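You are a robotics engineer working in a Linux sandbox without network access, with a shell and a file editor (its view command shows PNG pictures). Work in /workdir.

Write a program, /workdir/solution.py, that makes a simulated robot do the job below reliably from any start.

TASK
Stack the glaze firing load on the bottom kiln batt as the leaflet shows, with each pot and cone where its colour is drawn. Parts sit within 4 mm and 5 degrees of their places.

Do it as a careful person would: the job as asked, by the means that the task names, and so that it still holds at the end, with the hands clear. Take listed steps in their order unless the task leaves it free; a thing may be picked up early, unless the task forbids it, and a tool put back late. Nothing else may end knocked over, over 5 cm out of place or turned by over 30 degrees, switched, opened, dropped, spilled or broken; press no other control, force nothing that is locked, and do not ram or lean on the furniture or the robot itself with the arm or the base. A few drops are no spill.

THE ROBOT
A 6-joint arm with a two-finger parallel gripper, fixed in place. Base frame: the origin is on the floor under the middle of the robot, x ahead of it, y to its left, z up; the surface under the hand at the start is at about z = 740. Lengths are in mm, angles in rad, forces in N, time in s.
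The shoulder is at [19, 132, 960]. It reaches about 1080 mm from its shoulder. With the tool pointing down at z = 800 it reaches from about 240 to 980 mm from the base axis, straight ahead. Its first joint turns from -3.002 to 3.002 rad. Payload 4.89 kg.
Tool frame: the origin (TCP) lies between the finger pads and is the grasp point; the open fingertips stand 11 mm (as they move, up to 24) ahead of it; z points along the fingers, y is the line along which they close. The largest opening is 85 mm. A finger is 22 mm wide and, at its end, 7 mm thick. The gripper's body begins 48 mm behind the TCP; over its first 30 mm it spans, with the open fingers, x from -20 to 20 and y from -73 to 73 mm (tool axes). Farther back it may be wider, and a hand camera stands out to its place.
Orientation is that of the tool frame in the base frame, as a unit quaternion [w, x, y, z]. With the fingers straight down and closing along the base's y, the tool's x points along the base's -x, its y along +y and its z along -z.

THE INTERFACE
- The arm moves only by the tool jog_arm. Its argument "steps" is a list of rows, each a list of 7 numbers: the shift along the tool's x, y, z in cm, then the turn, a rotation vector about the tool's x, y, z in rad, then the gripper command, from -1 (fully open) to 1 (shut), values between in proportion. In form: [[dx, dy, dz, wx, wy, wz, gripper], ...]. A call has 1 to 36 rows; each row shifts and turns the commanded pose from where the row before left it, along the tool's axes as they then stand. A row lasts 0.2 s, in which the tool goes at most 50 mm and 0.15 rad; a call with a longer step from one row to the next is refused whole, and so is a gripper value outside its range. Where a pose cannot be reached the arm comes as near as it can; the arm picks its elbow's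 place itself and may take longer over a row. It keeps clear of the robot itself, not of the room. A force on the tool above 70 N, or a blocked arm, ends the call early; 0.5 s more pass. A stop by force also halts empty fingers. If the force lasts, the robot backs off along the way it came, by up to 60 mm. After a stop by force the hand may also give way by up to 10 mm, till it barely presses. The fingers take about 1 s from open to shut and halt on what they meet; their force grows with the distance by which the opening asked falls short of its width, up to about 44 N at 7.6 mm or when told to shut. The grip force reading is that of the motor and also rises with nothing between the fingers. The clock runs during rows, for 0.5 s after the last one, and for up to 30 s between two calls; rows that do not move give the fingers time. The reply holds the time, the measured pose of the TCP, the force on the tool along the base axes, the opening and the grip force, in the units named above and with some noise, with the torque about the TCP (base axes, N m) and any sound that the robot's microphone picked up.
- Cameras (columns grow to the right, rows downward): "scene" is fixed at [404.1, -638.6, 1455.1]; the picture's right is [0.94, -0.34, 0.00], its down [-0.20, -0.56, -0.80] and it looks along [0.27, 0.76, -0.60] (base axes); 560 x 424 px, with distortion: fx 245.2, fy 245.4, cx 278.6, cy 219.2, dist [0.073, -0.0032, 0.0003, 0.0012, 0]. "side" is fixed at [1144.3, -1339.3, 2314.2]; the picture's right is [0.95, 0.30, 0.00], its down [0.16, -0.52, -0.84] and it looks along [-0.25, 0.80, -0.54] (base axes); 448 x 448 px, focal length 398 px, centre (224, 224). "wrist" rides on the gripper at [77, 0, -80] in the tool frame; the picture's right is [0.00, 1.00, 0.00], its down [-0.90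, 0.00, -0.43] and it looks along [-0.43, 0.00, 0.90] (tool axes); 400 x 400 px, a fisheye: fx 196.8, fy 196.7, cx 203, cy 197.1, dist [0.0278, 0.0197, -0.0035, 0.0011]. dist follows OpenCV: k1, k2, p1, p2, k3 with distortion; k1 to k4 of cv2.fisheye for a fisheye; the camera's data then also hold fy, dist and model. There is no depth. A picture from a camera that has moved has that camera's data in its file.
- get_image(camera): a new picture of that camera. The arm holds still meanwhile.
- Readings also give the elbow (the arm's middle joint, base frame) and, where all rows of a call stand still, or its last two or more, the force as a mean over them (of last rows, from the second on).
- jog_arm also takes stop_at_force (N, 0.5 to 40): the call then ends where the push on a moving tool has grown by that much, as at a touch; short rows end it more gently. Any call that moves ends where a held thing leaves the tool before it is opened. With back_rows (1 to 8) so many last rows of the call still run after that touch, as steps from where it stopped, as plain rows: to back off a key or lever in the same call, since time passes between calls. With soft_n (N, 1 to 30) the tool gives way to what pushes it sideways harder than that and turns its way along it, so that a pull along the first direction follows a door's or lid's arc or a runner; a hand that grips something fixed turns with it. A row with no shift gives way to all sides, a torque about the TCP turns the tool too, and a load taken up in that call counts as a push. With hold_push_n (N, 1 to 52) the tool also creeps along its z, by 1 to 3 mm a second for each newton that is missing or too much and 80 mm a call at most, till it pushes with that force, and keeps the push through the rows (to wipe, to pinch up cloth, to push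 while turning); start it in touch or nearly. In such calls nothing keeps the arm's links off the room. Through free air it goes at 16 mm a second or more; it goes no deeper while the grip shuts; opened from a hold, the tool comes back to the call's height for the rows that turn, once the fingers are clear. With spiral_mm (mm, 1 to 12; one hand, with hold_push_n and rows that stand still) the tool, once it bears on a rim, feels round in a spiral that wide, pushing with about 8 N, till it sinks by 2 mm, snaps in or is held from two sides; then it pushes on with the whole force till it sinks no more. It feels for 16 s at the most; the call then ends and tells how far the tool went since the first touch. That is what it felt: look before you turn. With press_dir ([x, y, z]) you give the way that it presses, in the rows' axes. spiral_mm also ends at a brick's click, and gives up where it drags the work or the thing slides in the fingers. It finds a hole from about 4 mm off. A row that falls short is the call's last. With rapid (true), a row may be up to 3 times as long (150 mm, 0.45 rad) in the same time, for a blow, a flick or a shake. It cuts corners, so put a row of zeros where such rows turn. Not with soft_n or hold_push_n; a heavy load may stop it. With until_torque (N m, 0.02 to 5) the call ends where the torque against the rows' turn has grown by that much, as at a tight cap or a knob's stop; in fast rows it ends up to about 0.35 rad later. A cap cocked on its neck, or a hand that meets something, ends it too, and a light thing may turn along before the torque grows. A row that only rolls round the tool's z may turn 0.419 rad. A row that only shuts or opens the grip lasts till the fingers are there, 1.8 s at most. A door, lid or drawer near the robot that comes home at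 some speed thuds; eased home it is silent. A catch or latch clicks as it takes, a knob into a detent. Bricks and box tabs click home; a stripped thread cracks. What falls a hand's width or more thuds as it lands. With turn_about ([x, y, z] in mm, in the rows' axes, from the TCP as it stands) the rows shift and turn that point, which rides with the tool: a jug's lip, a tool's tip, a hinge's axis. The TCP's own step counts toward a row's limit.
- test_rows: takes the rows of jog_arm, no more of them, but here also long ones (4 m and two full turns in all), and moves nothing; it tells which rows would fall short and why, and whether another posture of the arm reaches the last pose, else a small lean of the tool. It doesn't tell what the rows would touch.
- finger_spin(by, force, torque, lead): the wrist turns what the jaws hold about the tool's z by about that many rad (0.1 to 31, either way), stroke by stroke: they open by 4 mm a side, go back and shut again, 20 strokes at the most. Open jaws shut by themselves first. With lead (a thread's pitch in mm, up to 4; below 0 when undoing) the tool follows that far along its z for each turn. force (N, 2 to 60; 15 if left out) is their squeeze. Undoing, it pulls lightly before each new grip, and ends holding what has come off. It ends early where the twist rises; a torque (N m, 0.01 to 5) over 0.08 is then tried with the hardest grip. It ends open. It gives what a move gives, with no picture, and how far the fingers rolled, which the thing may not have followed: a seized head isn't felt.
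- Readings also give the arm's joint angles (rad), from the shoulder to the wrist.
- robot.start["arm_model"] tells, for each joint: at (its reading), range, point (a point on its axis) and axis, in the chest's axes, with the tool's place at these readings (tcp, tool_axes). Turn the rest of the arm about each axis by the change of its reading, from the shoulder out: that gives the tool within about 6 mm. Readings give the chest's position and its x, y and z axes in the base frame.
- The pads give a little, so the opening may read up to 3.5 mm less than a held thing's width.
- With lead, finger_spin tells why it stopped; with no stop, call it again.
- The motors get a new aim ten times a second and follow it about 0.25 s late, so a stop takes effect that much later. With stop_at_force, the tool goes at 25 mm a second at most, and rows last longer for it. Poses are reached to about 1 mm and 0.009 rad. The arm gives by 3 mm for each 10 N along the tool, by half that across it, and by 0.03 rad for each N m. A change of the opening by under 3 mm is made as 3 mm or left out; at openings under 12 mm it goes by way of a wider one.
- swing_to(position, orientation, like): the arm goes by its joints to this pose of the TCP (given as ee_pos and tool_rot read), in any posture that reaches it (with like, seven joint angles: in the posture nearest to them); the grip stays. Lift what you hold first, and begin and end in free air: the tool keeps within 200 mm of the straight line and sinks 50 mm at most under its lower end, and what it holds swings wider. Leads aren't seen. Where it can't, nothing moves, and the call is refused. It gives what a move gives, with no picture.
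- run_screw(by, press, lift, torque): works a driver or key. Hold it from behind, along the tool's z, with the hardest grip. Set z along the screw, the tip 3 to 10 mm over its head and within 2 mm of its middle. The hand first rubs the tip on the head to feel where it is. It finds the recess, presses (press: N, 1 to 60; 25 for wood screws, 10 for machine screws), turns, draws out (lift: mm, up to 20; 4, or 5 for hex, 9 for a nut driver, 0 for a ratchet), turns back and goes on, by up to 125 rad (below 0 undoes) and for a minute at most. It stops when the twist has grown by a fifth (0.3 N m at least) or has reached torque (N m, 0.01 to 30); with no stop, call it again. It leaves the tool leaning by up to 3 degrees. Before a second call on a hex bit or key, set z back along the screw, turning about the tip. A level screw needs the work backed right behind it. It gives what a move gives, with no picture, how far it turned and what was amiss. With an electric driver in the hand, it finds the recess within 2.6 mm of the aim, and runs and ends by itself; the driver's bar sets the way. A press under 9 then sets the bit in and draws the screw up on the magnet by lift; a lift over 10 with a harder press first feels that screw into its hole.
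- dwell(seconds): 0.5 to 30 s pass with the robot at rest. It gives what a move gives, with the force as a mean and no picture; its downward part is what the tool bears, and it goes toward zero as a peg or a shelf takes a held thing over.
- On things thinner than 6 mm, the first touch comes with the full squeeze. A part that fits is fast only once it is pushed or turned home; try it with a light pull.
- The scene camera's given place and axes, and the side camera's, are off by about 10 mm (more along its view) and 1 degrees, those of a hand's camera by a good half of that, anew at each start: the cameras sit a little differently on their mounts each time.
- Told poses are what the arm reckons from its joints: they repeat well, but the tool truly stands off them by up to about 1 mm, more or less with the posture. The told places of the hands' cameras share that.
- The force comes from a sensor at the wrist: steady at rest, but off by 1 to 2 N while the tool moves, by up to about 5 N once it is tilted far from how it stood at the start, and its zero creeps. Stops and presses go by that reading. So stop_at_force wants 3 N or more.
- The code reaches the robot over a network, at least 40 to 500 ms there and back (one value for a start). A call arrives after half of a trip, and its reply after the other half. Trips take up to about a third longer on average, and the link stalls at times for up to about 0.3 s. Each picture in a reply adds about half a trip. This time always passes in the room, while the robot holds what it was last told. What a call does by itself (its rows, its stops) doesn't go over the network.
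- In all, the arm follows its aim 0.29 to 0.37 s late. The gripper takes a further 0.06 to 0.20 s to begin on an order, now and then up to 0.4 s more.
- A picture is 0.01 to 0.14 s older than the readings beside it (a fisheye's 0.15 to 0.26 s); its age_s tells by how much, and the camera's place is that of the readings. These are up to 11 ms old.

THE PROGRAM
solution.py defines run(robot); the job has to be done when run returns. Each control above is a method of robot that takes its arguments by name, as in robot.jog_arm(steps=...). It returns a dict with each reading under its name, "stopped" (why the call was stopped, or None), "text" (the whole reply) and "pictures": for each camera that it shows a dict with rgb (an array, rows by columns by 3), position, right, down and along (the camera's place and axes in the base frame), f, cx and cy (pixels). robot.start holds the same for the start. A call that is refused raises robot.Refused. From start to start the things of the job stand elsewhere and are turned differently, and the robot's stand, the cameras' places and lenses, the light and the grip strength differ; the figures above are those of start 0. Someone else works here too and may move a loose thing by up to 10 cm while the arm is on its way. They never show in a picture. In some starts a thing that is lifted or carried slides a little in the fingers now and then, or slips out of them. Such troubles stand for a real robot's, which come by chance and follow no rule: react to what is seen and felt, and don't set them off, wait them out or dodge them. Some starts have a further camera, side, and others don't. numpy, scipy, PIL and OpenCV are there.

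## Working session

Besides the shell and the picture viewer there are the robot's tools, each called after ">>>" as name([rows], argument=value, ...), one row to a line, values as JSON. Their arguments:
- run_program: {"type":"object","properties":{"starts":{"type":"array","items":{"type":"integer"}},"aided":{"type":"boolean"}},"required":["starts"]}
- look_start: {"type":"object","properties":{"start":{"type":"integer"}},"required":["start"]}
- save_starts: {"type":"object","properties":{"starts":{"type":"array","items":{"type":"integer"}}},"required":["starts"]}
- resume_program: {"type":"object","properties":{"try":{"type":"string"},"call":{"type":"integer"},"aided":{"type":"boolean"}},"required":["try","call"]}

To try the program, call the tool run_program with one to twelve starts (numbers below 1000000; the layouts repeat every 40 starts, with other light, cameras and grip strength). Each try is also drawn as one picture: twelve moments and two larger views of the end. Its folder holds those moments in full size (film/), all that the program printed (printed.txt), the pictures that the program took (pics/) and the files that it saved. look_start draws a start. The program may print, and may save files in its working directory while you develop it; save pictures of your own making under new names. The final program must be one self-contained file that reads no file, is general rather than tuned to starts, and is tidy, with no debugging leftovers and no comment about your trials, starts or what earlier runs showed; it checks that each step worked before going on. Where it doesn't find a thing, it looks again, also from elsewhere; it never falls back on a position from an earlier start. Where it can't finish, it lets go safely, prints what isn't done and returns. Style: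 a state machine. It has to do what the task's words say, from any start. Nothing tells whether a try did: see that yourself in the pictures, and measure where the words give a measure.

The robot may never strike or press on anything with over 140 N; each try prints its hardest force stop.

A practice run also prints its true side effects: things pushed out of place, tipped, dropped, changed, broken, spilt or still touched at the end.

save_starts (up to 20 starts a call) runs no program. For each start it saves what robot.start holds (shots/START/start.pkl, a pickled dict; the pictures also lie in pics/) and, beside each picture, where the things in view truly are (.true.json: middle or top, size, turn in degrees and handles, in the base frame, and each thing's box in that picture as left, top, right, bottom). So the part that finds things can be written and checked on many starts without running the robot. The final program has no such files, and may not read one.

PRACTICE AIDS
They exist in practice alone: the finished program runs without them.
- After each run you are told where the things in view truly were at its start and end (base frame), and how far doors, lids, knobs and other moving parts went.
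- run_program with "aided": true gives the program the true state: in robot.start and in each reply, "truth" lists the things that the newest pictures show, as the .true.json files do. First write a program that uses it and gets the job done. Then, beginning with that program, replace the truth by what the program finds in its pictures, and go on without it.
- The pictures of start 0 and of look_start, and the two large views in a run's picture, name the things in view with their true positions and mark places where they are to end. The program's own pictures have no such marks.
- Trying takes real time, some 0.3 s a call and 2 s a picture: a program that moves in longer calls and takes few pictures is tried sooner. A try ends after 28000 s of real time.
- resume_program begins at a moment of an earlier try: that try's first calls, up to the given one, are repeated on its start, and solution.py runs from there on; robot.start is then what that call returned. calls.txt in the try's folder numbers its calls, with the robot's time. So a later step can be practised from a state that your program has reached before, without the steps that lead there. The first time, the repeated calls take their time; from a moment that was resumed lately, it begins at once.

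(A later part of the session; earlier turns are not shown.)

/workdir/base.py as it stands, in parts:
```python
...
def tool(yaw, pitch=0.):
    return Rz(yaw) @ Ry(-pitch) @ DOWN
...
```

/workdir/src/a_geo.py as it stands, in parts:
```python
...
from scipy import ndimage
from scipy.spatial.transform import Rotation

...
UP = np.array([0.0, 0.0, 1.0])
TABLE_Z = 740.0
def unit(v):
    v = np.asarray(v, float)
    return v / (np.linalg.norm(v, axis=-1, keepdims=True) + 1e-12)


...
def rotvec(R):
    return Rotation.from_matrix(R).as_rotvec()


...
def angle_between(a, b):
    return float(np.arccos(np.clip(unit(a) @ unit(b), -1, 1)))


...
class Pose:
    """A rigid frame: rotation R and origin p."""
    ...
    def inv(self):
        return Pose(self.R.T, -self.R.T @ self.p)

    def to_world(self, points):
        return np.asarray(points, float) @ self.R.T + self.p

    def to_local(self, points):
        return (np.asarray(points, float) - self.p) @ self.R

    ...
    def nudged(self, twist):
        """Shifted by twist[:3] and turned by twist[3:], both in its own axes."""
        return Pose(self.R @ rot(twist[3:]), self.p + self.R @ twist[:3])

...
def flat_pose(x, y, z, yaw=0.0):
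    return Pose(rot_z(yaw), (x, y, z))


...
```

View /workdir/v/a.png

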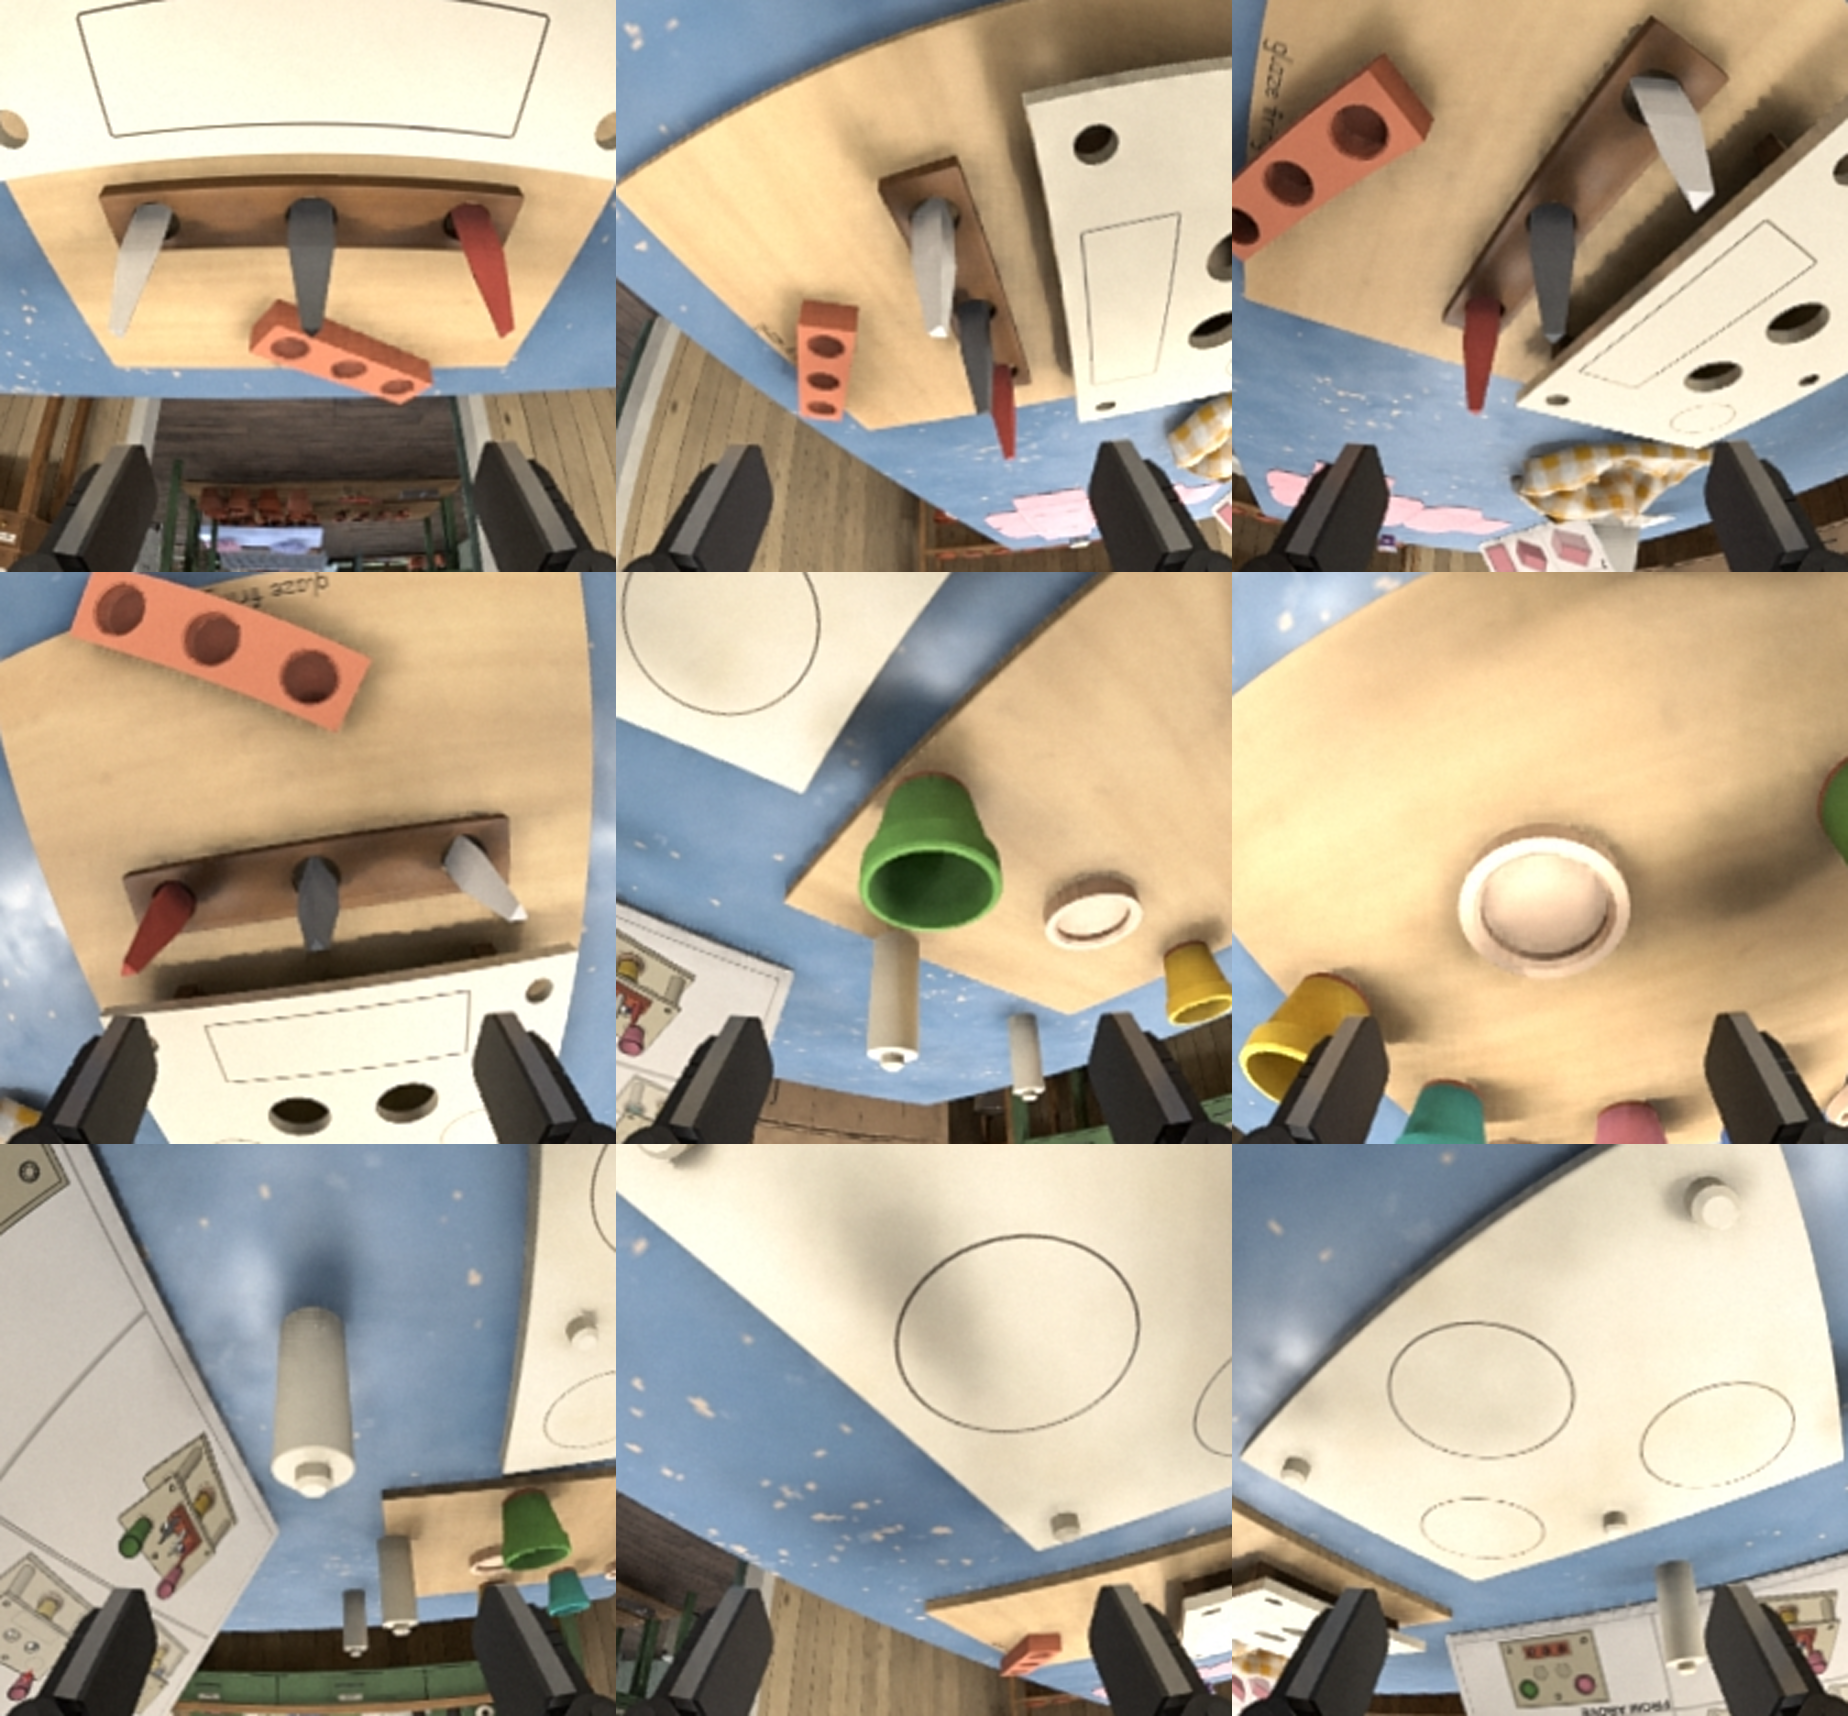

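```bash
cd /workdir; python3 - <<'E'
import re
s=open('src/a_geo.py').read()
s=s.replace("from scipy.spatial.transform import Rotation","from scipy.spatial import ConvexHull\nfrom scipy.spatial.transform import Rotation")
open('src/a_geo.py','w').write(s)
E
cat > src/b_shape.py <<'E'
from a_geo import *
# ---------------------------------------------------------------- shapes

OUTLINE, CREASE, PRINT = 0, 1, 2


def ring(radius, z, centre=(0.0, 0.0), count=36, phase=0.0):
    a = phase + 2 * np.pi * np.arange(count) / count
    return np.column_stack([centre[0] + radius * np.cos(a), centre[1] + radius * np.sin(a), np.full(count, z)])


def rectangle(x0, x1, y0, y1, z):
    return np.array([[x0, y0, z], [x1, y0, z], [x1, y1, z], [x0, y1, z]], float)


def box(x0, x1, y0, y1, z0, z1):
    return np.vstack([rectangle(x0, x1, y0, y1, z0), rectangle(x0, x1, y0, y1, z1)])


def turned(*profile, **options):
    """The corners of a turned body, from its (radius, height) profile."""
    return np.vstack([ring(radius, z, **options) for radius, z in profile])


def along(a, b, spacing):
    count = max(1, int(round(np.linalg.norm(b - a) / spacing)))
    return a + (b - a) * ((np.arange(count) + 0.5) / count)[:, None]


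class Shape:
    """A union of convex pieces, with marks: closed flat lines that are printed or cut on it."""

    def __init__(self, pieces, marks=(), spacing=3.0):
        self.pieces = [np.asarray(piece, float) for piece in pieces]
        self.corners = np.vstack(self.pieces)
        self.middle = (self.corners.min(0) + self.corners.max(0)) / 2
        self.radius = np.linalg.norm(self.corners - self.middle, axis=1).max()
        self.planes, rows = [], []

        def add(a, b, normal_a, normal_b, kind):
            rows.extend([*point, *unit(b - a), *normal_a, *normal_b, kind] for point in along(a, b, spacing))

        for piece in self.pieces:
            hull = ConvexHull(piece)
            normals = hull.equations[:, :3]
            self.planes.append(np.unique(hull.equations.round(4), axis=0))
            for i, neighbours in enumerate(hull.neighbors):
                for j in neighbours[neighbours > i]:
                    fold = angle_between(normals[i], normals[j])
                    if fold > 0.01:
                        a, b = piece[np.intersect1d(hull.simplices[i], hull.simplices[j])]
                        add(a, b, normals[i], normals[j], CREASE if fold > 0.9 else OUTLINE)
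        for line, kind, facing in marks:
            for a, b in zip(line, np.roll(line, -1, 0)):
                add(a, b, facing * UP, facing * UP, kind)
        rows = np.array(rows)
        self.points, self.tangents = rows[:, :3], rows[:, 3:6]
        self.normals_a, self.normals_b, self.kinds = rows[:, 6:9], rows[:, 9:12], rows[:, 12].astype(int)

    def gap(self, points):
        """About how far points lie outside the shape (negative inside)."""
        return np.min([(points @ planes[:, :3].T + planes[:, 3]).max(-1) for planes in self.planes], axis=0)

    def hides(self, points, eye, swell=-0.3):
        """Whether the shape stands between the points and the eye."""
        hidden = np.zeros(len(points), bool)
        for planes in self.planes:
            start = points @ planes[:, :3].T + planes[:, 3] - swell
            slope = (eye - points) @ planes[:, :3].T + 1e-9
            t = -start / slope
            hidden |= np.where(slope < 0, t, 0).max(1, initial=0) < np.where(slope > 0, t, 1).min(1, initial=1)
        return hidden

    def contour(self, eye):
        """The edge points seen from the eye, their tangents, outward directions and kinds."""
        sight = eye - self.points
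        front_a, front_b = (self.normals_a * sight).sum(1) > 0, (self.normals_b * sight).sum(1) > 0
        outline = front_a != front_b
        keep = np.nonzero(outline | (front_a & front_b & (self.kinds != OUTLINE)))[0]
        if len(self.planes) > 1:
            keep = keep[~self.hides(self.points[keep], eye)]
        return (self.points[keep], self.tangents[keep], (self.normals_a + self.normals_b)[keep],
                np.where(outline[keep], OUTLINE, self.kinds[keep]))


class Body:
    """A shape at a pose. give holds how far a fit may move it, in and about its own axes."""

    def __init__(self, shape, pose, give=None, colour=None):
        self.shape, self.pose, self.give, self.colour = shape, pose, give, colour
        self.support = self.match = 0.0
        self.seen = 0

    @property
    def centre(self):
        return self.pose.to_world(self.shape.middle)

    def gap(self, points):
        return self.shape.gap(self.pose.to_local(points))

    def hides(self, points, eye, swell=-0.3):
        return self.shape.hides(self.pose.to_local(points), self.pose.to_local(eye), swell)
E
cat > src/c_parts.py <<'E'
from b_shape import *
# ---------------------------------------------------------------- the parts
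# Each part's frame lies in the middle of its underside; y points to the back of the drawings.

BOARD_Z = TABLE_Z + 9.0
BATT_THICK, SHELF_THICK, HOLDER_THICK = 12.0, 8.0, 16.0
PROP_HEIGHT, SETTER_FLOOR, HOLDER_FLOOR = 65.0, 5.0, 4.0
SETTER_SPOTS = [(-60.0, 31.0), (0.0, -37.0), (60.0, 31.0)]
STUD_SPOTS = [(0.0, 58.0), (-88.0, -58.0), (88.0, -58.0)]
SHELF_POT_SPOTS = [(-66.0, 36.0), (66.0, 36.0)]
FINGER_HOLES = [(-27.0, 0.0), (27.0, 0.0)]
HOLDER_SPOT = (0.0, -48.0)
CONE_SPOTS = [(-36.0, 0.0), (0.0, 0.0), (36.0, 0.0)]

BATT = Shape([box(-110, 110, -80, 80, 0, BATT_THICK)],
             [(ring(31, BATT_THICK, spot, 48), PRINT, 1) for spot in SETTER_SPOTS], 5.0)
SHELF = Shape([box(-105, 105, -75, 75, 0, SHELF_THICK)],
              [(ring(21, SHELF_THICK, spot), PRINT, 1) for spot in SHELF_POT_SPOTS]
              + [(rectangle(-55.5, 55.5, -65.5, -30.5, SHELF_THICK), PRINT, 1)]
              + [(ring(15.5, SHELF_THICK, spot), CREASE, 1) for spot in FINGER_HOLES]
              + [(ring(6.5, SHELF_THICK, spot, 20), CREASE, 1) for spot in STUD_SPOTS], 4.0)
SETTER = Shape([turned((25.5, 0), (25.5, 11))], [(ring(21, 11), CREASE, 1)])
POT = Shape([turned((15.5, 0), (21, 35)), turned((22.5, 34), (22.8, 44))], [(ring(19.5, 44), CREASE, 1)])
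PROP = Shape([turned((13, 0), (13, PROP_HEIGHT)), turned((5.5, PROP_HEIGHT - 1), (5.5, 71), (4, 73), count=18)],
             [(ring(7, 0, count=18), CREASE, -1)])
HOLDER = Shape([box(-52, 52, -14, 14, 0, HOLDER_THICK)],
               [(ring(9.7, HOLDER_THICK, spot, 24), CREASE, 1) for spot in CONE_SPOTS])
CONE = Shape([turned((9, 0), (9, 25), (3, 60), count=3, phase=-np.pi / 2)], spacing=2.0)
E
cat > src/d_view.py <<'E'
from c_parts import *
# ---------------------------------------------------------------- the hand and its camera


def fingertip(opening):
    """How far the fingertips stand ahead of the TCP."""
    return -33.0 + np.sqrt(57.5 ** 2 - (opening / 2 - 5.7) ** 2)


def hand_pieces(opening):
    """The gripper as convex pieces in the tool frame."""
    tip, face = fingertip(opening), opening / 2
    right = [box(-11, 11, face, face + 8, tip - 38, tip),
             np.vstack([box(-11, 11, face + 2, face + 8, tip - 57, tip - 16),
                        box(-14, 14, face + 8, face + 31, tip - 57, tip - 44)]),
             np.vstack([box(-20, 20, face + 1, face + 14, tip - 51, tip - 38), box(-20, 20, 6, 20, -84, -70)]),
             np.vstack([box(-14, 14, face + 18, face + 31, tip - 57, tip - 45),
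                        box(-14, 14, 30, 50 + 0.22 * opening, -95, -66)])]
    palm = turned((30, -63), (42, -78), (42, -150), count=12)
    return right + [piece * [1, -1, 1] for piece in right] + [palm]


def rotation_of(quaternion):
    w, x, y, z = quaternion
    return Rotation.from_quat([x, y, z, w]).as_matrix()


def told_place(picture):
    axes = np.column_stack([picture["right"], picture["down"], picture["along"]])
    u, _, vt = np.linalg.svd(axes)
    return Pose(u @ vt, picture["position"])


class Camera:
    """The wrist camera: its fisheye lens, its told mount and how far that is off."""

    def __init__(self, picture, tool):
        self.focal = np.array([picture["f"], picture["fy"]], float)
        self.centre = np.array([picture["cx"], picture["cy"]], float)
        self.lens = np.array([*picture["dist"][::-1], 1.0])
        self.told_mount = tool.inv() @ told_place(picture)
        self.error = np.zeros(6)
        self.calibrated = False
        self.gains = np.ones(3)

    @property
    def mount(self):
        return self.told_mount.nudged(self.error)

    def project(self, points):
        r = np.hypot(points[..., 0], points[..., 1]) + 1e-9
        theta = np.minimum(np.arctan2(r, points[..., 2]), 1.6)
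        return points[..., :2] * (theta * np.polyval(self.lens, theta * theta) / r)[..., None] * self.focal + self.centre


def sample(image, pixels, method=cv2.INTER_LINEAR):
    """The image's values at pixel positions given as a 2-D array of (column, row)."""
    return cv2.remap(image, pixels.astype(np.float32), None, method, borderMode=cv2.BORDER_CONSTANT)


class View:
    """One wrist picture, with the pose that the tool had."""

    def __init__(self, picture, camera, opening):
        self.camera, self.opening = camera, opening
        self.tool = told_place(picture) @ camera.told_mount.inv()
        self.rgb = np.asarray(picture["rgb"], np.float32)
        self.smooth = cv2.GaussianBlur(self.rgb, (0, 0), 0.6)
        self.forget()

    def forget(self):
        """Drop what was worked out under an earlier calibration."""
        self.maps = {}

    @property
    def place(self):
        return self.tool @ self.camera.mount

    def pixels(self, points):
        return self.camera.project(self.place.to_local(points))

    @property
    def clear(self):
        """1 where the picture shows the room, 0 on the hand and outside the lens's circle."""
        if "clear" not in self.maps:
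            blind = np.zeros(self.rgb.shape[:2], np.uint8)
            for piece in hand_pieces(self.opening):
                piece = piece[piece[:, 2] > -100]
                outline = self.camera.project(self.camera.mount.to_local(piece))
                cv2.fillConvexPoly(blind, cv2.convexHull(outline.round().astype(np.int32)), 1)
            margin = 5 if self.camera.calibrated else 25
            blind = cv2.dilate(blind, np.ones((margin, margin), np.uint8))
            rows, columns = np.indices(blind.shape)
            radius = np.hypot(columns - self.camera.centre[0], rows - self.camera.centre[1])
            blind[(radius > 0.5 * blind.shape[0]) & (self.smooth.max(2) < 12)] = 1
            blind[[0, -1], :] = blind[:, [0, -1]] = 1
            self.maps["clear"] = 1 - cv2.dilate(blind, np.ones((3, 3), np.uint8)).astype(np.float32)
        return self.maps["clear"]

    def shows(self, pixels):
        return sample(self.clear, np.atleast_2d(pixels)[None])[0] > 0.99
E
cat > src/f_fit.py <<'E'
from d_view import *
# ---------------------------------------------------------------- fitting shapes to pictures

FREE = np.array([30, 30, 30, 0.5, 0.5, 0.5])
LEVEL = np.array([30, 30, 0.02, 1e-4, 1e-4, 0.5])
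MOUNT_GIVE = np.array([8, 8, 8, 0.02, 0.02, 0.02])
STEP = 0.5


def visible_contour(body, view, others=()):
    """The body's edge points in a view: local points, pixels, outward normals and kinds."""
    eye = view.place.p
    points, tangents, outward, kinds = body.shape.contour(body.pose.to_local(eye))
    if not len(points):
        return points, np.zeros((0, 2)), np.zeros((0, 2)), kinds
    world = body.pose.to_world(np.stack([points, points + 0.1 * tangents, points + 0.1 * outward]))
    pixels, ahead, outside = view.pixels(world)
    normals = unit(ahead - pixels)[:, ::-1] * [1, -1]
    normals *= np.where(((outside - pixels) * normals).sum(1) < 0, -1, 1)[:, None]
    keep = view.shows(pixels) & (np.abs((unit(eye - world[0]) * (tangents @ body.pose.R.T)).sum(1)) < 0.97)
    for other in others:
        if keep.any() and in_the_way(other, body, eye):
            keep[keep] = ~other.hides(world[0][keep], eye)
    return points[keep], pixels[keep], normals[keep], kinds[keep]


def in_the_way(other, body, eye):
    """A quick test whether the other body might hide some of this one."""
    sight, offset = eye - body.centre, other.centre - body.centre
    nearest = np.clip(offset @ sight / (sight @ sight), 0, 1) * sight
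    return np.linalg.norm(offset - nearest) < other.shape.radius + body.shape.radius


def search_lines(pixels, normals, reach):
    offsets = np.arange(-reach, reach + STEP / 2, STEP)
    return offsets, pixels[:, None] + offsets[:, None] * normals[:, None]


def strongest(response, offsets, reach):
    """For each line of responses, the offset and height of its best peak; near peaks are preferred."""
    left, here, right = response[:, :-2], response[:, 1:-1], response[:, 2:]
    offsets = offsets[1:-1]
    peaks = here * ((here >= left) & (here > right)) * np.exp(-(offsets / reach) ** 2) * (np.abs(offsets) <= reach)
    rows, best = np.arange(len(here)), peaks.argmax(1)
    a, b, c = left[rows, best], here[rows, best], right[rows, best]
    shift = np.clip(0.5 * (a - c) / np.minimum(a - 2 * b + c, -1e-6), -1, 1)
    return offsets[best] + STEP * shift, np.where(peaks[rows, best] > 0, b, 0)


def edge_offsets(view, pixels, normals, kinds, reach):
    """How far along its normal each edge truly lies, and how clear it is (0 to 1)."""
    offsets, lines = search_lines(pixels, normals, reach + 2.0)
    colours = sample(view.smooth, lines, cv2.INTER_CUBIC)
    grey = colours.mean(2)
    step = np.linalg.norm(colours[:, 5:-1] - colours[:, 1:-5], axis=2)
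    valley = np.maximum(np.minimum(grey[:, 6:], grey[:, :-6]) - grey[:, 3:-3], 0)
    valley = np.where(valley > 0, (grey[:, 6:] + grey[:, :-6]) / 2 - grey[:, 3:-3], 0)
    response = np.where((kinds == PRINT)[:, None], 5 * valley, step) * sample(view.clear, lines)[:, 3:-3]
    found, height = strongest(response, offsets[3:-3], reach)
    return found, height ** 2 / (height ** 2 + 22.0 ** 2)


def region_offsets(view, colour, pixels, normals, reach):
    """The same for the border of a patch of the given colour."""
    offsets, lines = search_lines(pixels, normals, reach + 3.5)
    total = np.cumsum(sample(view.likeness(colour), lines), axis=1)
    response = (2 * total[:, 6:-6] - total[:, :-12] - total[:, 12:]) / 6
    response *= sample(view.clear, lines)[:, 12:]
    found, height = strongest(np.maximum(response, 0), offsets[6:-6] + STEP / 2, reach)
    return found, np.clip(1.5 * height, 0, 1) ** 2


def fit(bodies, views, reaches=(3, 2, 1.5, 1.5), by_colour=False, others=(), camera=None):
    """Move the bodies (and the camera's mount, if given) till their edges meet those in the views."""
    starts = [body.pose for body in bodies]
    size = 6 * len(bodies) + 6
    for reach in reaches:
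        blocks = []
        for index, body in enumerate(bodies):
            blockers = [other for other in [*bodies, *others] if other is not body]
            for view in views:
                points, pixels, normals, kinds = visible_contour(body, view, blockers)
                if by_colour:
                    points, pixels, normals = (a[kinds == OUTLINE] for a in (points, pixels, normals))
                if len(points) < 5:
                    continue
                if by_colour:
                    found, clarity = region_offsets(view, body.colour, pixels, normals, reach)
                else:
                    found, clarity = edge_offsets(view, pixels, normals, kinds, reach)
                to_camera = view.place.inv() @ body.pose
                seen = to_camera.to_world(points)
                moved = view.camera.project(seen + 0.01 * np.eye(3)[:, None])
                slope = ((moved - pixels) * normals).sum(2).T / 0.01
                own = slope @ to_camera.R
                jacobian = np.zeros((len(points), size))
                jacobian[:, 6 * index:6 * index + 6] = np.hstack([own, np.cross(points - body.shape.middle, own)])
                jacobian[:, -6:] = -np.hstack([slope, np.cross(seen, slope)])
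                blocks.append((jacobian, found, clarity, np.full(len(points), index)))
        if not blocks:
            for body in bodies:
                body.support, body.seen = 0.0, 0
            return
        jacobian, found, clarity, owner = (np.concatenate(column) for column in zip(*blocks))
        give = np.concatenate([body.give for body in bodies] + [MOUNT_GIVE if camera else np.full(6, 1e-7)])
        drift = [np.concatenate([(body.centre - start.to_world(body.shape.middle)) @ start.R,
                                 rotvec(start.R.T @ body.pose.R)]) for body, start in zip(bodies, starts)]
        drift = np.concatenate(drift + [camera.error if camera else np.zeros(6)])
        scaled, change = jacobian * give, np.zeros(size)
        for width in (reach, reach / 2, reach / 4, reach / 4):
            weight = clarity / (1 + ((found - scaled @ change) / width) ** 2) / (0.3 + reach / 4) ** 2
            change = np.linalg.solve((scaled.T * weight) @ scaled + np.eye(size),
                                     (scaled.T * weight) @ found - drift / give)
        agree = clarity * np.exp(-((found - scaled @ change) / 0.8) ** 2)
        change *= give
        for index, body in enumerate(bodies):
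            pivot = Pose(p=body.shape.middle)
            body.pose = body.pose @ pivot.nudged(change[6 * index:6 * index + 6]) @ pivot.inv()
            body.seen = int((owner == index).sum())
            body.support = float(agree[owner == index].sum() / max(body.seen, 1))
        if camera:
            camera.error = camera.error + change[-6:]
E
cat > dev.py <<'E'
import sys,pickle,glob,os,time; sys.path.insert(0,'/workdir/src')
import importlib
for f in sorted(glob.glob('/workdir/src/[a-h]_*.py')):
    globals().update(vars(importlib.import_module(os.path.basename(f)[:-3])))
np.set_printoptions(suppress=True,linewidth=200)
def load(path):
    L=pickle.load(open(path+'/log.pkl','rb'))
    s=L[0]['state']; cam=Camera(L[0]['pictures']['wrist'],Pose(rotation_of(s['tool_rot']),s['ee_pos']))
    V=[];T={}
    for l in L:
        v=View(l['pictures']['wrist'],cam,l['state']['width']); v.tag=l['tag']; v.truth=l.get('truth',[]); V.append(v)
        for t in l.get('truth',[]): T[(t['name'],tuple(t['centre']))]=t
    return cam,V,list(T.values())
def named(T,n): return [t for t in T if n in t['name']]
def tpose(t): return flat_pose(*t['centre'][:2],t['foot_top_z'][0],np.radians(t['yaw']))
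def overlay(v,bodies,zoom=3,centre=None,half=None,others=()):
    im=cv2.resize(v.rgb.astype(np.uint8)[:,:,::-1],None,fx=zoom,fy=zoom,interpolation=cv2.INTER_CUBIC).copy()
    m=cv2.resize(v.clear,None,fx=zoom,fy=zoom); cs,_=cv2.findContours((m>.5).astype(np.uint8),cv2.RETR_LIST,cv2.CHAIN_APPROX_NONE); cv2.drawContours(im,cs,-1,(255,255,0),1)
    for b in bodies:
        _,px,_,k=visible_contour(b,v,[o for o in [*bodies,*others] if o is not b])
        for p,kk in zip((px+.5)*zoom-.5,k): cv2.circle(im,tuple((p*16).round().astype(int)),12,[(0,0,255),(255,0,255),(0,200,0)][kk],-1,cv2.LINE_AA,4)
    if centre is not None:
        c=((v.pixels(np.asarray(centre,float))+.5)*zoom).astype(int); h=int(half*zoom)
        im=cv2.copyMakeBorder(im,2000,2000,2000,2000,cv2.BORDER_CONSTANT)[c[1]-h+2000:c[1]+h+2000,c[0]-h+2000:c[0]+h+2000]
    return im
def sheet(ims,n,name='v/a.png'):
    ims=list(ims)
    while len(ims)%n: ims.append(np.zeros_like(ims[0]))
    cv2.imwrite(name,np.vstack([np.hstack(ims[i:i+n]) for i in range(0,len(ims),n)]))
RUNS=sorted(glob.glob('/workdir/runs/007_*'))
E
cat > t.py <<'E'
from dev import *
for r in RUNS:
    cam,V,T=load(r)
    b=Body(BATT,tpose(named(T,'batt')[0]),LEVEL); s=Body(SHELF,tpose(named(T,'shelf')[0]),LEVEL*[1,1,100,1,1,1])
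    t=time.time()
    U=[v for v in V if v.tag!='close']
    fit([b,s],U,(10,8,6,4,3,2,1.5,1.5),camera=cam)
    print(r[-8:],cam.told_mount.p.round(1),cam.error.round(4),(b.pose.p-tpose(named(T,'batt')[0]).p).round(1),(s.pose.p-tpose(named(T,'shelf')[0]).p).round(1),round(b.support,2),round(s.support,2),round(time.time()-t,1))
    if r.endswith('start0'):
        cam.calibrated=True
        for v in V: v.forget()
        sheet([overlay(v,[b,s],2) for v in V[19:23]],2)
E
python3 t.py
```

```text
7_start0 [ 77.4  -1.  -79.1] [ 1.3936 -1.4386  9.2655 -0.0051 -0.0034  0.0118] [ 1.1 -0.7 -0. ] [ 1.1 -0.3  0.2] 0.67 0.71 1.1
start112 [ 77.4   0.2 -79.1] [-1.1674  2.5676  0.8984  0.0007  0.0043 -0.0018] [-0.3 -1.5 -0. ] [-0.6 -1.1  0.3] 0.74 0.77 1.1
_start82 [ 76.1   0.  -79.2] [-1.7153 -0.5541  6.5697 -0.001  -0.0059 -0.0042] [ 1.   1.1 -0. ] [0.5 1.5 0.6] 0.74 0.79 1.1
_start84 [ 76.4   0.5 -79.4] [ 4.5053  4.935  19.3654  0.0029  0.0002  0.0014] [-0.1  0.5 -0. ] [0.3 0.9 0.2] 0.72 0.83 1.1
_start85 [ 76.2   0.5 -79.2] [ 2.9868  0.4868 -7.5457 -0.0035  0.0029 -0.0035] [ 0.1  0.9 -0. ] [-0.3  1.5  0.5] 0.75 0.8 1.1
_start89 [ 76.4  -0.4 -79.6] [ 0.7652 -2.2818  1.7391 -0.0062 -0.0094 -0.0102] [ 0.5  0.1 -0. ] [ 1.1 -0.   0.2] 0.67 0.69 0.8
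_start95 [ 76.6   0.7 -79.1] [ 6.3328  1.0984 -6.8117  0.01   -0.0136 -0.0104] [-1.8  0.5 -0. ] [-0.8  0.4  0.5] 0.7 0.77 1.1
_start98 [ 76.1  -0.5 -79. ] [ 2.6361  4.5982  7.8539 -0.0026  0.0044  0.0014] [ 1.4  0.5 -0. ] [0.5 0.2 0.5] 0.74 0.76 1.1
```

View /workdir/v/a.png

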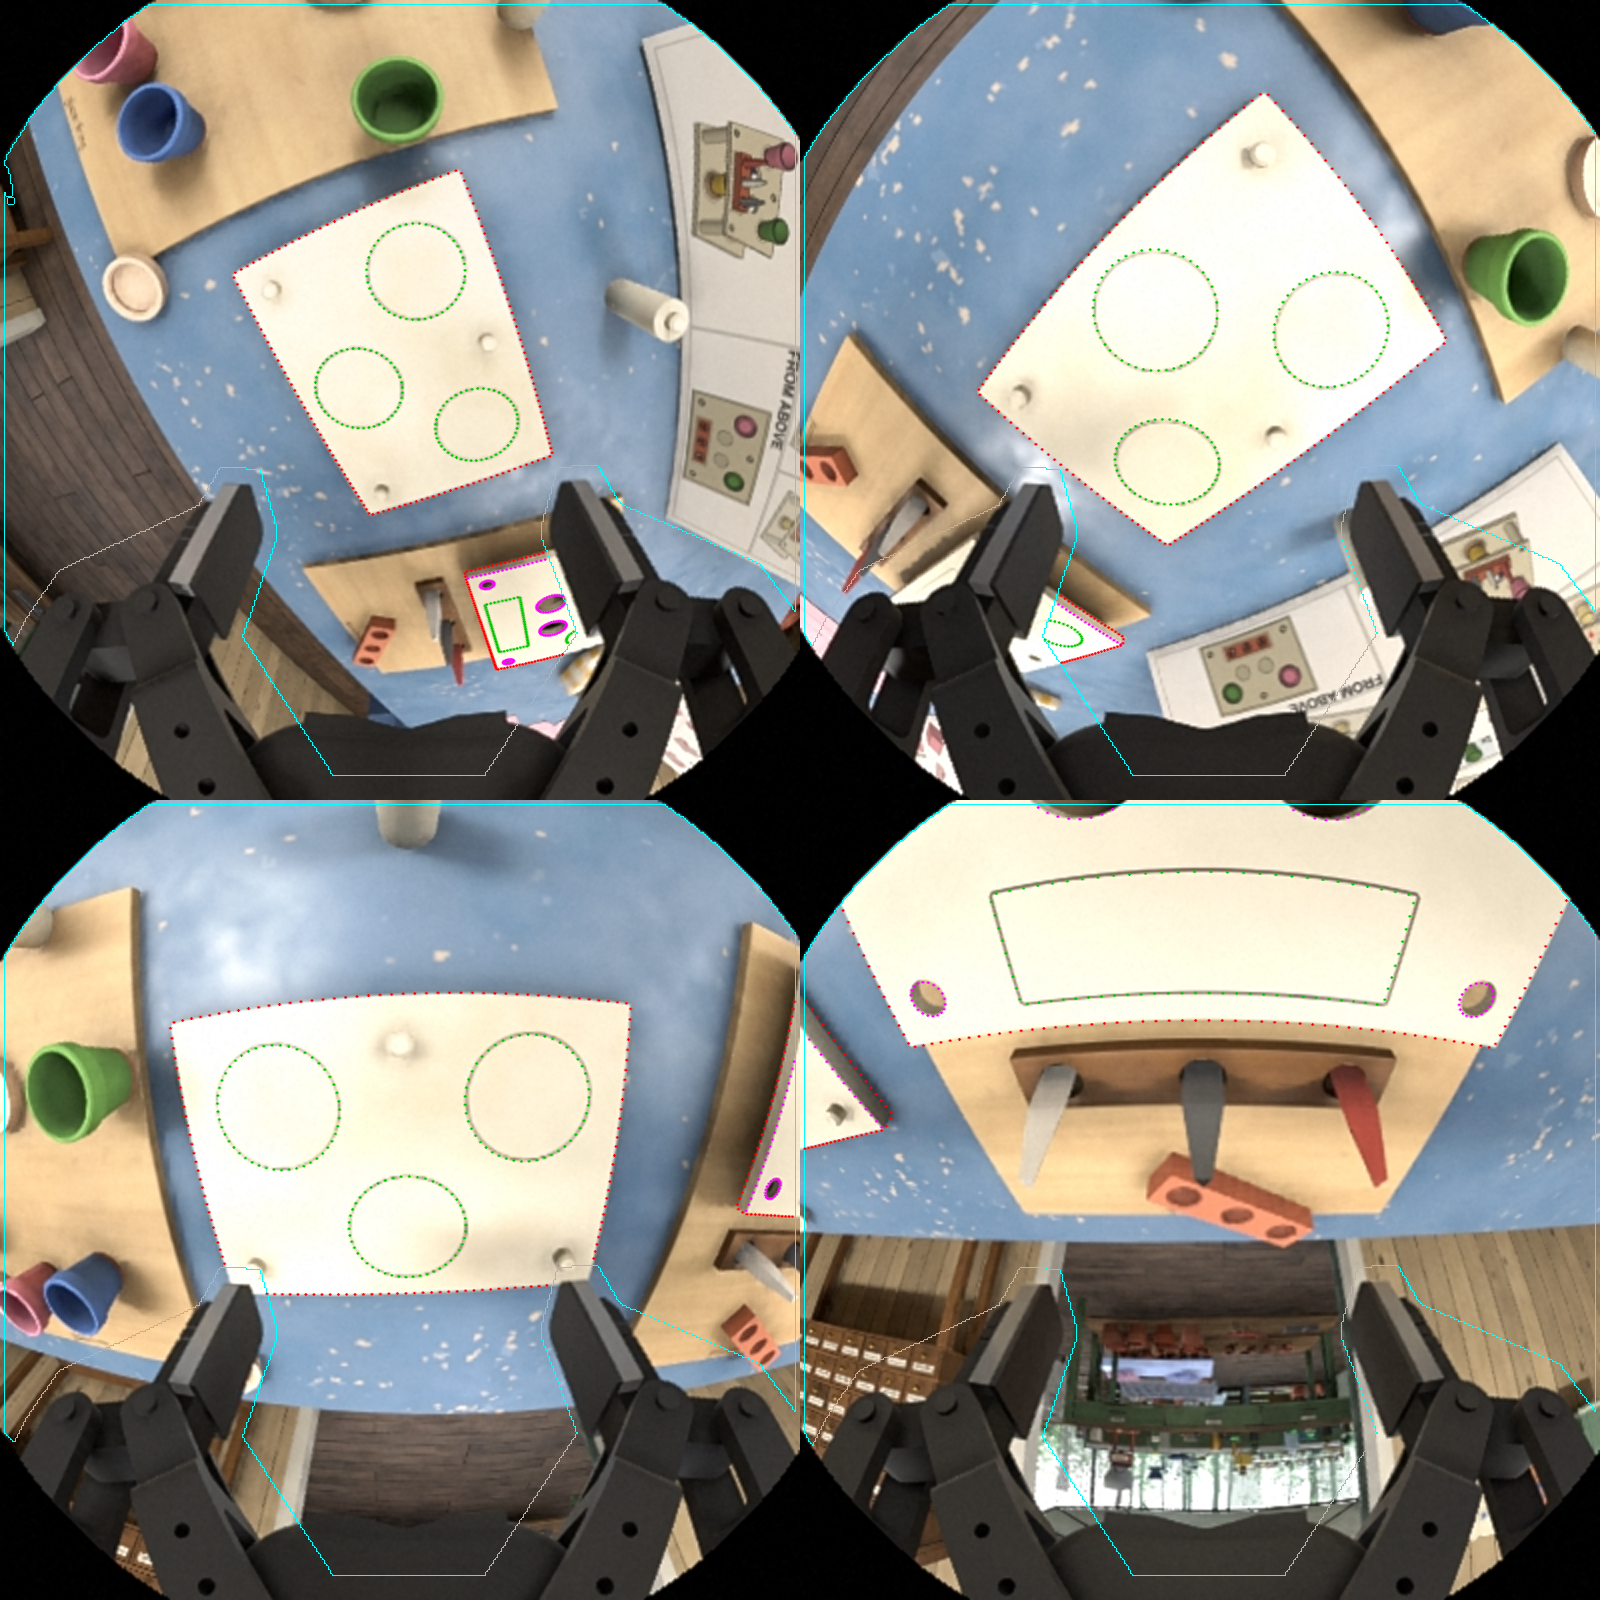

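```bash
cd /workdir; python3 - <<'E'
s=open('src/d_view.py').read()
s=s.replace("""    palm = turned((30, -63), (42, -78), (42, -150), count=12)
    return right + [piece * [1, -1, 1] for piece in right] + [palm]""","""    palm = np.vstack([box(-20, 20, -22, 22, -52, -50), turned((40, -68), (42, -95), count=12)])
    return right + [piece * [1, -1, 1] for piece in right] + [palm]""").replace("""                piece = piece[piece[:, 2] > -100]
""","")
open('src/d_view.py','w').write(s)
E
cat > t.py <<'E'
from dev import *
import collections
acc=collections.defaultdict(list)
def groups(b,V,name,key,basis,others=()):
    for v in V:
        if np.linalg.norm(v.place.p-b.centre)>(330 if name in('batt','shelf') else 260): continue
        pts,px,n,k=visible_contour(b,v,others)
        if len(pts)<5: continue
        f,c=edge_offsets(v,px,n,k,2)
        B=basis(pts)
        J=np.column_stack([((v.pixels(b.pose.to_world(pts+0.01*d))-px)*n).sum(1)/.01 for d in B])
        for p,kk,j,ff,cc in zip(pts,k,J,f,c):
            if cc>.3: acc[name,key(p,kk)].append([*j,ff])
def rz(pts):
    r=pts*[1,1,0]; return [unit(r),UP+0*pts]
for r in RUNS:
    cam,V,T=load(r)
    b=Body(BATT,tpose(named(T,'batt')[0]),LEVEL); s=Body(SHELF,tpose(named(T,'shelf')[0]),LEVEL*[1,1,100,1,1,1])
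    fit([b,s],V,(10,8,6,4,3,2,1.5,1.5),camera=cam); cam.calibrated=True
    for v in V: v.forget()
    if r.endswith('t0'):
        L=pickle.load(open(r+'/log.pkl','rb'))
        print(np.array([(Pose(rotation_of(l['state']['tool_rot']),l['state']['ee_pos']).inv()@told_place(l['pictures']['wrist'])).p for l in L[::3]]).round(1).T)
    for bd,name,cs in ((b,'batt',SETTER_SPOTS),(s,'shelf',SHELF_POT_SPOTS+FINGER_HOLES+STUD_SPOTS)):
        cs=np.array(cs)
        def near(pts): return np.linalg.norm(pts[:,None,:2]-cs,axis=2).argmin(1)
        def key(p,k):
            if abs(p[0])>104 or abs(p[1])>74: return 'edge'
            if name=='shelf' and k==PRINT and p[1]<0: return 'rect'
            return tuple(cs[near(p[None])[0]])
        def basis(pts):
            d=unit(np.column_stack([pts[:,:2]-cs[near(pts)],0*pts[:,0]]))
            e=(abs(pts[:,0])>104)|(abs(pts[:,1])>74); d[e]=np.sign(pts[e])*[1,1,0]
            if name=='shelf':
                e=(pts[:,1]<-30)&(abs(pts[:,0])<56)&(pts[:,1]>-70); d[e]=np.sign(pts[e]-[0,-48,0])*[1,1,0]
            return [np.eye(3)[0]+0*pts,np.eye(3)[1]+0*pts,d]
        groups(bd,V,name,key,basis)
    bs=[]
    for n,sh in (('setter',SETTER),('pot',POT),('prop',PROP),('holder',HOLDER),('cone',CONE)):
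        for t in named(T,n):
            if t['tilt']>0 or (n=='cone' and 'holder' in t['name']): continue
            o=Body(sh,tpose(t),LEVEL); o.n=n; bs.append(o)
    for o in bs:
        U=[v for v in V if np.linalg.norm(v.place.p-o.centre)<300]
        fit([o],U,(2,1.5,1.5),others=[x for x in bs if x is not o])
        if o.n=='holder':
            cs=np.array(CONE_SPOTS)
            groups(o,U,o.n,lambda p,k:('edge',round(p[2])) if abs(p[0])>50 or abs(p[1])>13 else round(p[0]/36),lambda pts:[np.eye(3)[0]+0*pts,unit(np.column_stack([pts[:,:2]-cs[near(pts)],0*pts[:,0]])),UP+0*pts])
        else:
            rings={'setter':[0,11],'pot':[0,34,35,44],'prop':[0,65,71,73],'cone':[0,25,60]}[o.n]
            groups(o,U,o.n,lambda p,k:(round(np.hypot(*p[:2])),round(p[2]),'ring',k) if min(abs(p[2]-z) for z in rings)<.01 else (-1,int(p[2]//8)*8,'side',0),rz,[x for x in bs if x is not o])
    if r.endswith('t0'):
        C=[v for v in V if v.tag=='close']
        sheet([overlay(C[i],bs,5,c,55) for i,c in ((0,(826,335,780)),(3,(826,300,780)),(4,(728,-123,770)),(5,(729,-231,755)),(6,(610,29,780)),(3,(919,353,760)))],3)
for k in sorted(acc,key=str):
    A=np.array(acc[k]); 
    if len(A)<25: continue
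    J,f=A[:,:-1],A[:,-1]; w=np.ones(len(f))
    for i in range(5):
        x=np.linalg.solve((J.T*w)@J+np.eye(J.shape[1])*1,(J.T*w)@f); w=1/(1+((f-J@x)/.5)**2)
    print(k[0],k[1] if isinstance(k[1],(str,int)) else [q if isinstance(q,str) else float(q) for q in k[1]],len(A),x.round(2),np.median(abs(f-J@x)).round(2))
E
python3 t.py
```

```text
[[ 77.4  76.4  76.4  76.6  76.5  76.8  77.   76.6  77.5  76.3  77.4]
 [ -1.    0.1  -0.4  -0.4   0.2   0.5  -0.6  -0.5  -0.    0.2   0.5]
 [-79.1 -79.6 -79.4 -79.3 -79.2 -79.2 -78.8 -79.4 -79.7 -78.9 -79.8]]
batt edge 13118 [-0.02 -0.38 -0.24] 0.16
batt [-60.0, 31.0] 3716 [-0.16  0.63 -0.16] 0.15
batt [0.0, -37.0] 3638 [ 0.08  0.39 -0.27] 0.15
batt [60.0, 31.0] 3755 [ 0.19  0.64 -0.21] 0.15
cone [-1.0, 0.0, 'side', 0.0] 348 [ 0.03 -0.  ] 0.57
cone [-1.0, 16.0, 'side', 0.0] 374 [ 0.08 -0.  ] 0.23
cone [-1.0, 24.0, 'side', 0.0] 435 [0.48 0.08] 0.21
cone [-1.0, 32.0, 'side', 0.0] 431 [0.65 0.11] 0.26
cone [-1.0, 40.0, 'side', 0.0] 419 [0.65 0.11] 0.26
cone [-1.0, 48.0, 'side', 0.0] 404 [0.62 0.11] 0.25
cone [-1.0, 56.0, 'side', 0.0] 214 [0.56 0.1 ] 0.35
cone [-1.0, 8.0, 'side', 0.0] 375 [ 0.15 -0.  ] 0.35
cone [1.0, 60.0, 'ring', 0.0] 26 [0.38 0.14] 0.17
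cone [2.0, 60.0, 'ring', 0.0] 168 [0.49 0.18] 0.32
cone [2.0, 60.0, 'ring', 1.0] 204 [0.82 0.29] 0.41
cone [5.0, 0.0, 'ring', 0.0] 257 [0.01 1.13] 0.24
cone [5.0, 25.0, 'ring', 0.0] 84 [0.19 0.12] 0.24
cone [7.0, 0.0, 'ring', 0.0] 117 [-0.16  0.71] 0.31
cone [7.0, 25.0, 'ring', 0.0] 42 [0.19 0.01] 0.22
cone [8.0, 0.0, 'ring', 0.0] 109 [-0.37  0.63] 0.42
cone [8.0, 25.0, 'ring', 0.0] 42 [0.28 0.05] 0.23
holder ['edge', 0.0] 186 [-0.33  0.03  0.52] 0.14
holder ['edge', 16.0] 526 [-0.04 -0.01  0.42] 0.18
holder -1 144 [ 0.01 -0.06 -0.14] 0.21
holder 0 144 [-0.04 -0.04 -0.05] 0.23
holder 1 144 [-0.04  0.01  0.  ] 0.19
pot [-1.0, 0.0, 'side', 0.0] 234 [ 0.12 -0.02] 0.18
pot [-1.0, 16.0, 'side', 0.0] 151 [ 0.2  -0.03] 0.14
pot [-1.0, 24.0, 'side', 0.0] 60 [ 0.45 -0.07] 0.29
pot [-1.0, 32.0, 'side', 0.0] 233 [ 0.4  -0.01] 0.28
pot [-1.0, 40.0, 'side', 0.0] 113 [ 0.27 -0.01] 0.26
pot [-1.0, 8.0, 'side', 0.0] 132 [ 0.1  -0.02] 0.16
pot [15.0, 0.0, 'ring', 0.0] 657 [0.1  0.63] 0.37
pot [19.0, 44.0, 'ring', 1.0] 2652 [0.31 0.37] 0.17
pot [22.0, 34.0, 'ring', 0.0] 876 [ 0.32 -0.47] 0.48
pot [23.0, 44.0, 'ring', 0.0] 1553 [ 0.38 -1.41] 0.31
pot [23.0, 44.0, 'ring', 1.0] 968 [0.31 0.03] 0.33
prop [-1.0, 0.0, 'side', 0.0] 219 [0.09 0.  ] 0.19
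prop [-1.0, 16.0, 'side', 0.0] 227 [0.12 0.  ] 0.2
prop [-1.0, 24.0, 'side', 0.0] 216 [ 0.1 -0. ] 0.21
prop [-1.0, 32.0, 'side', 0.0] 214 [ 0.05 -0.  ] 0.2
prop [-1.0, 40.0, 'side', 0.0] 136 [ 0.01 -0.  ] 0.22
prop [-1.0, 48.0, 'side', 0.0] 211 [-0.25  0.  ] 0.49
prop [-1.0, 56.0, 'side', 0.0] 207 [-0.27  0.  ] 0.29
prop [-1.0, 64.0, 'side', 0.0] 105 [ 0.64 -0.  ] 0.45
prop [-1.0, 8.0, 'side', 0.0] 147 [0.1 0. ] 0.19
prop [13.0, 0.0, 'ring', 0.0] 716 [ 0.02 -0.38] 0.19
prop [13.0, 65.0, 'ring', 0.0] 731 [-0.07  0.47] 0.16
prop [13.0, 65.0, 'ring', 1.0] 638 [-0.02  0.51] 0.18
prop [4.0, 73.0, 'ring', 0.0] 29 [ 0.02 -0.06] 0.17
prop [4.0, 73.0, 'ring', 1.0] 422 [-0.19 -0.45] 0.34
prop [5.0, 71.0, 'ring', 0.0] 158 [-0.48  0.34] 1.05
setter [-1.0, 0.0, 'side', 0.0] 54 [-0.2  0. ] 0.31
setter [21.0, 11.0, 'ring', 1.0] 521 [ 0.09 -0.61] 0.35
setter [25.0, 0.0, 'ring', 0.0] 162 [-0.52 -0.14] 0.32
setter [25.0, 11.0, 'ring', 0.0] 360 [0.13 0.34] 0.14
setter [25.0, 11.0, 'ring', 1.0] 178 [ 0.13 -0.07] 0.17
shelf edge 8016 [0.03 0.06 0.04] 0.17
shelf rect 2846 [ 0.12 -0.02  0.14] 0.1
shelf [-27.0, 0.0] 1390 [-0.07 -0.06  0.03] 0.15
shelf [-66.0, 36.0] 1322 [-0.03 -0.04 -0.27] 0.11
shelf [-88.0, -58.0] 862 [-0.01  0.13 -0.  ] 0.15
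shelf [0.0, 58.0] 727 [-0.1  -0.05 -0.1 ] 0.18
shelf [27.0, 0.0] 1302 [-0.13 -0.06  0.01] 0.16
shelf [66.0, 36.0] 1129 [ 0.12 -0.03 -0.32] 0.13
shelf [88.0, -58.0] 656 [-0.03  0.08  0.03] 0.14
```

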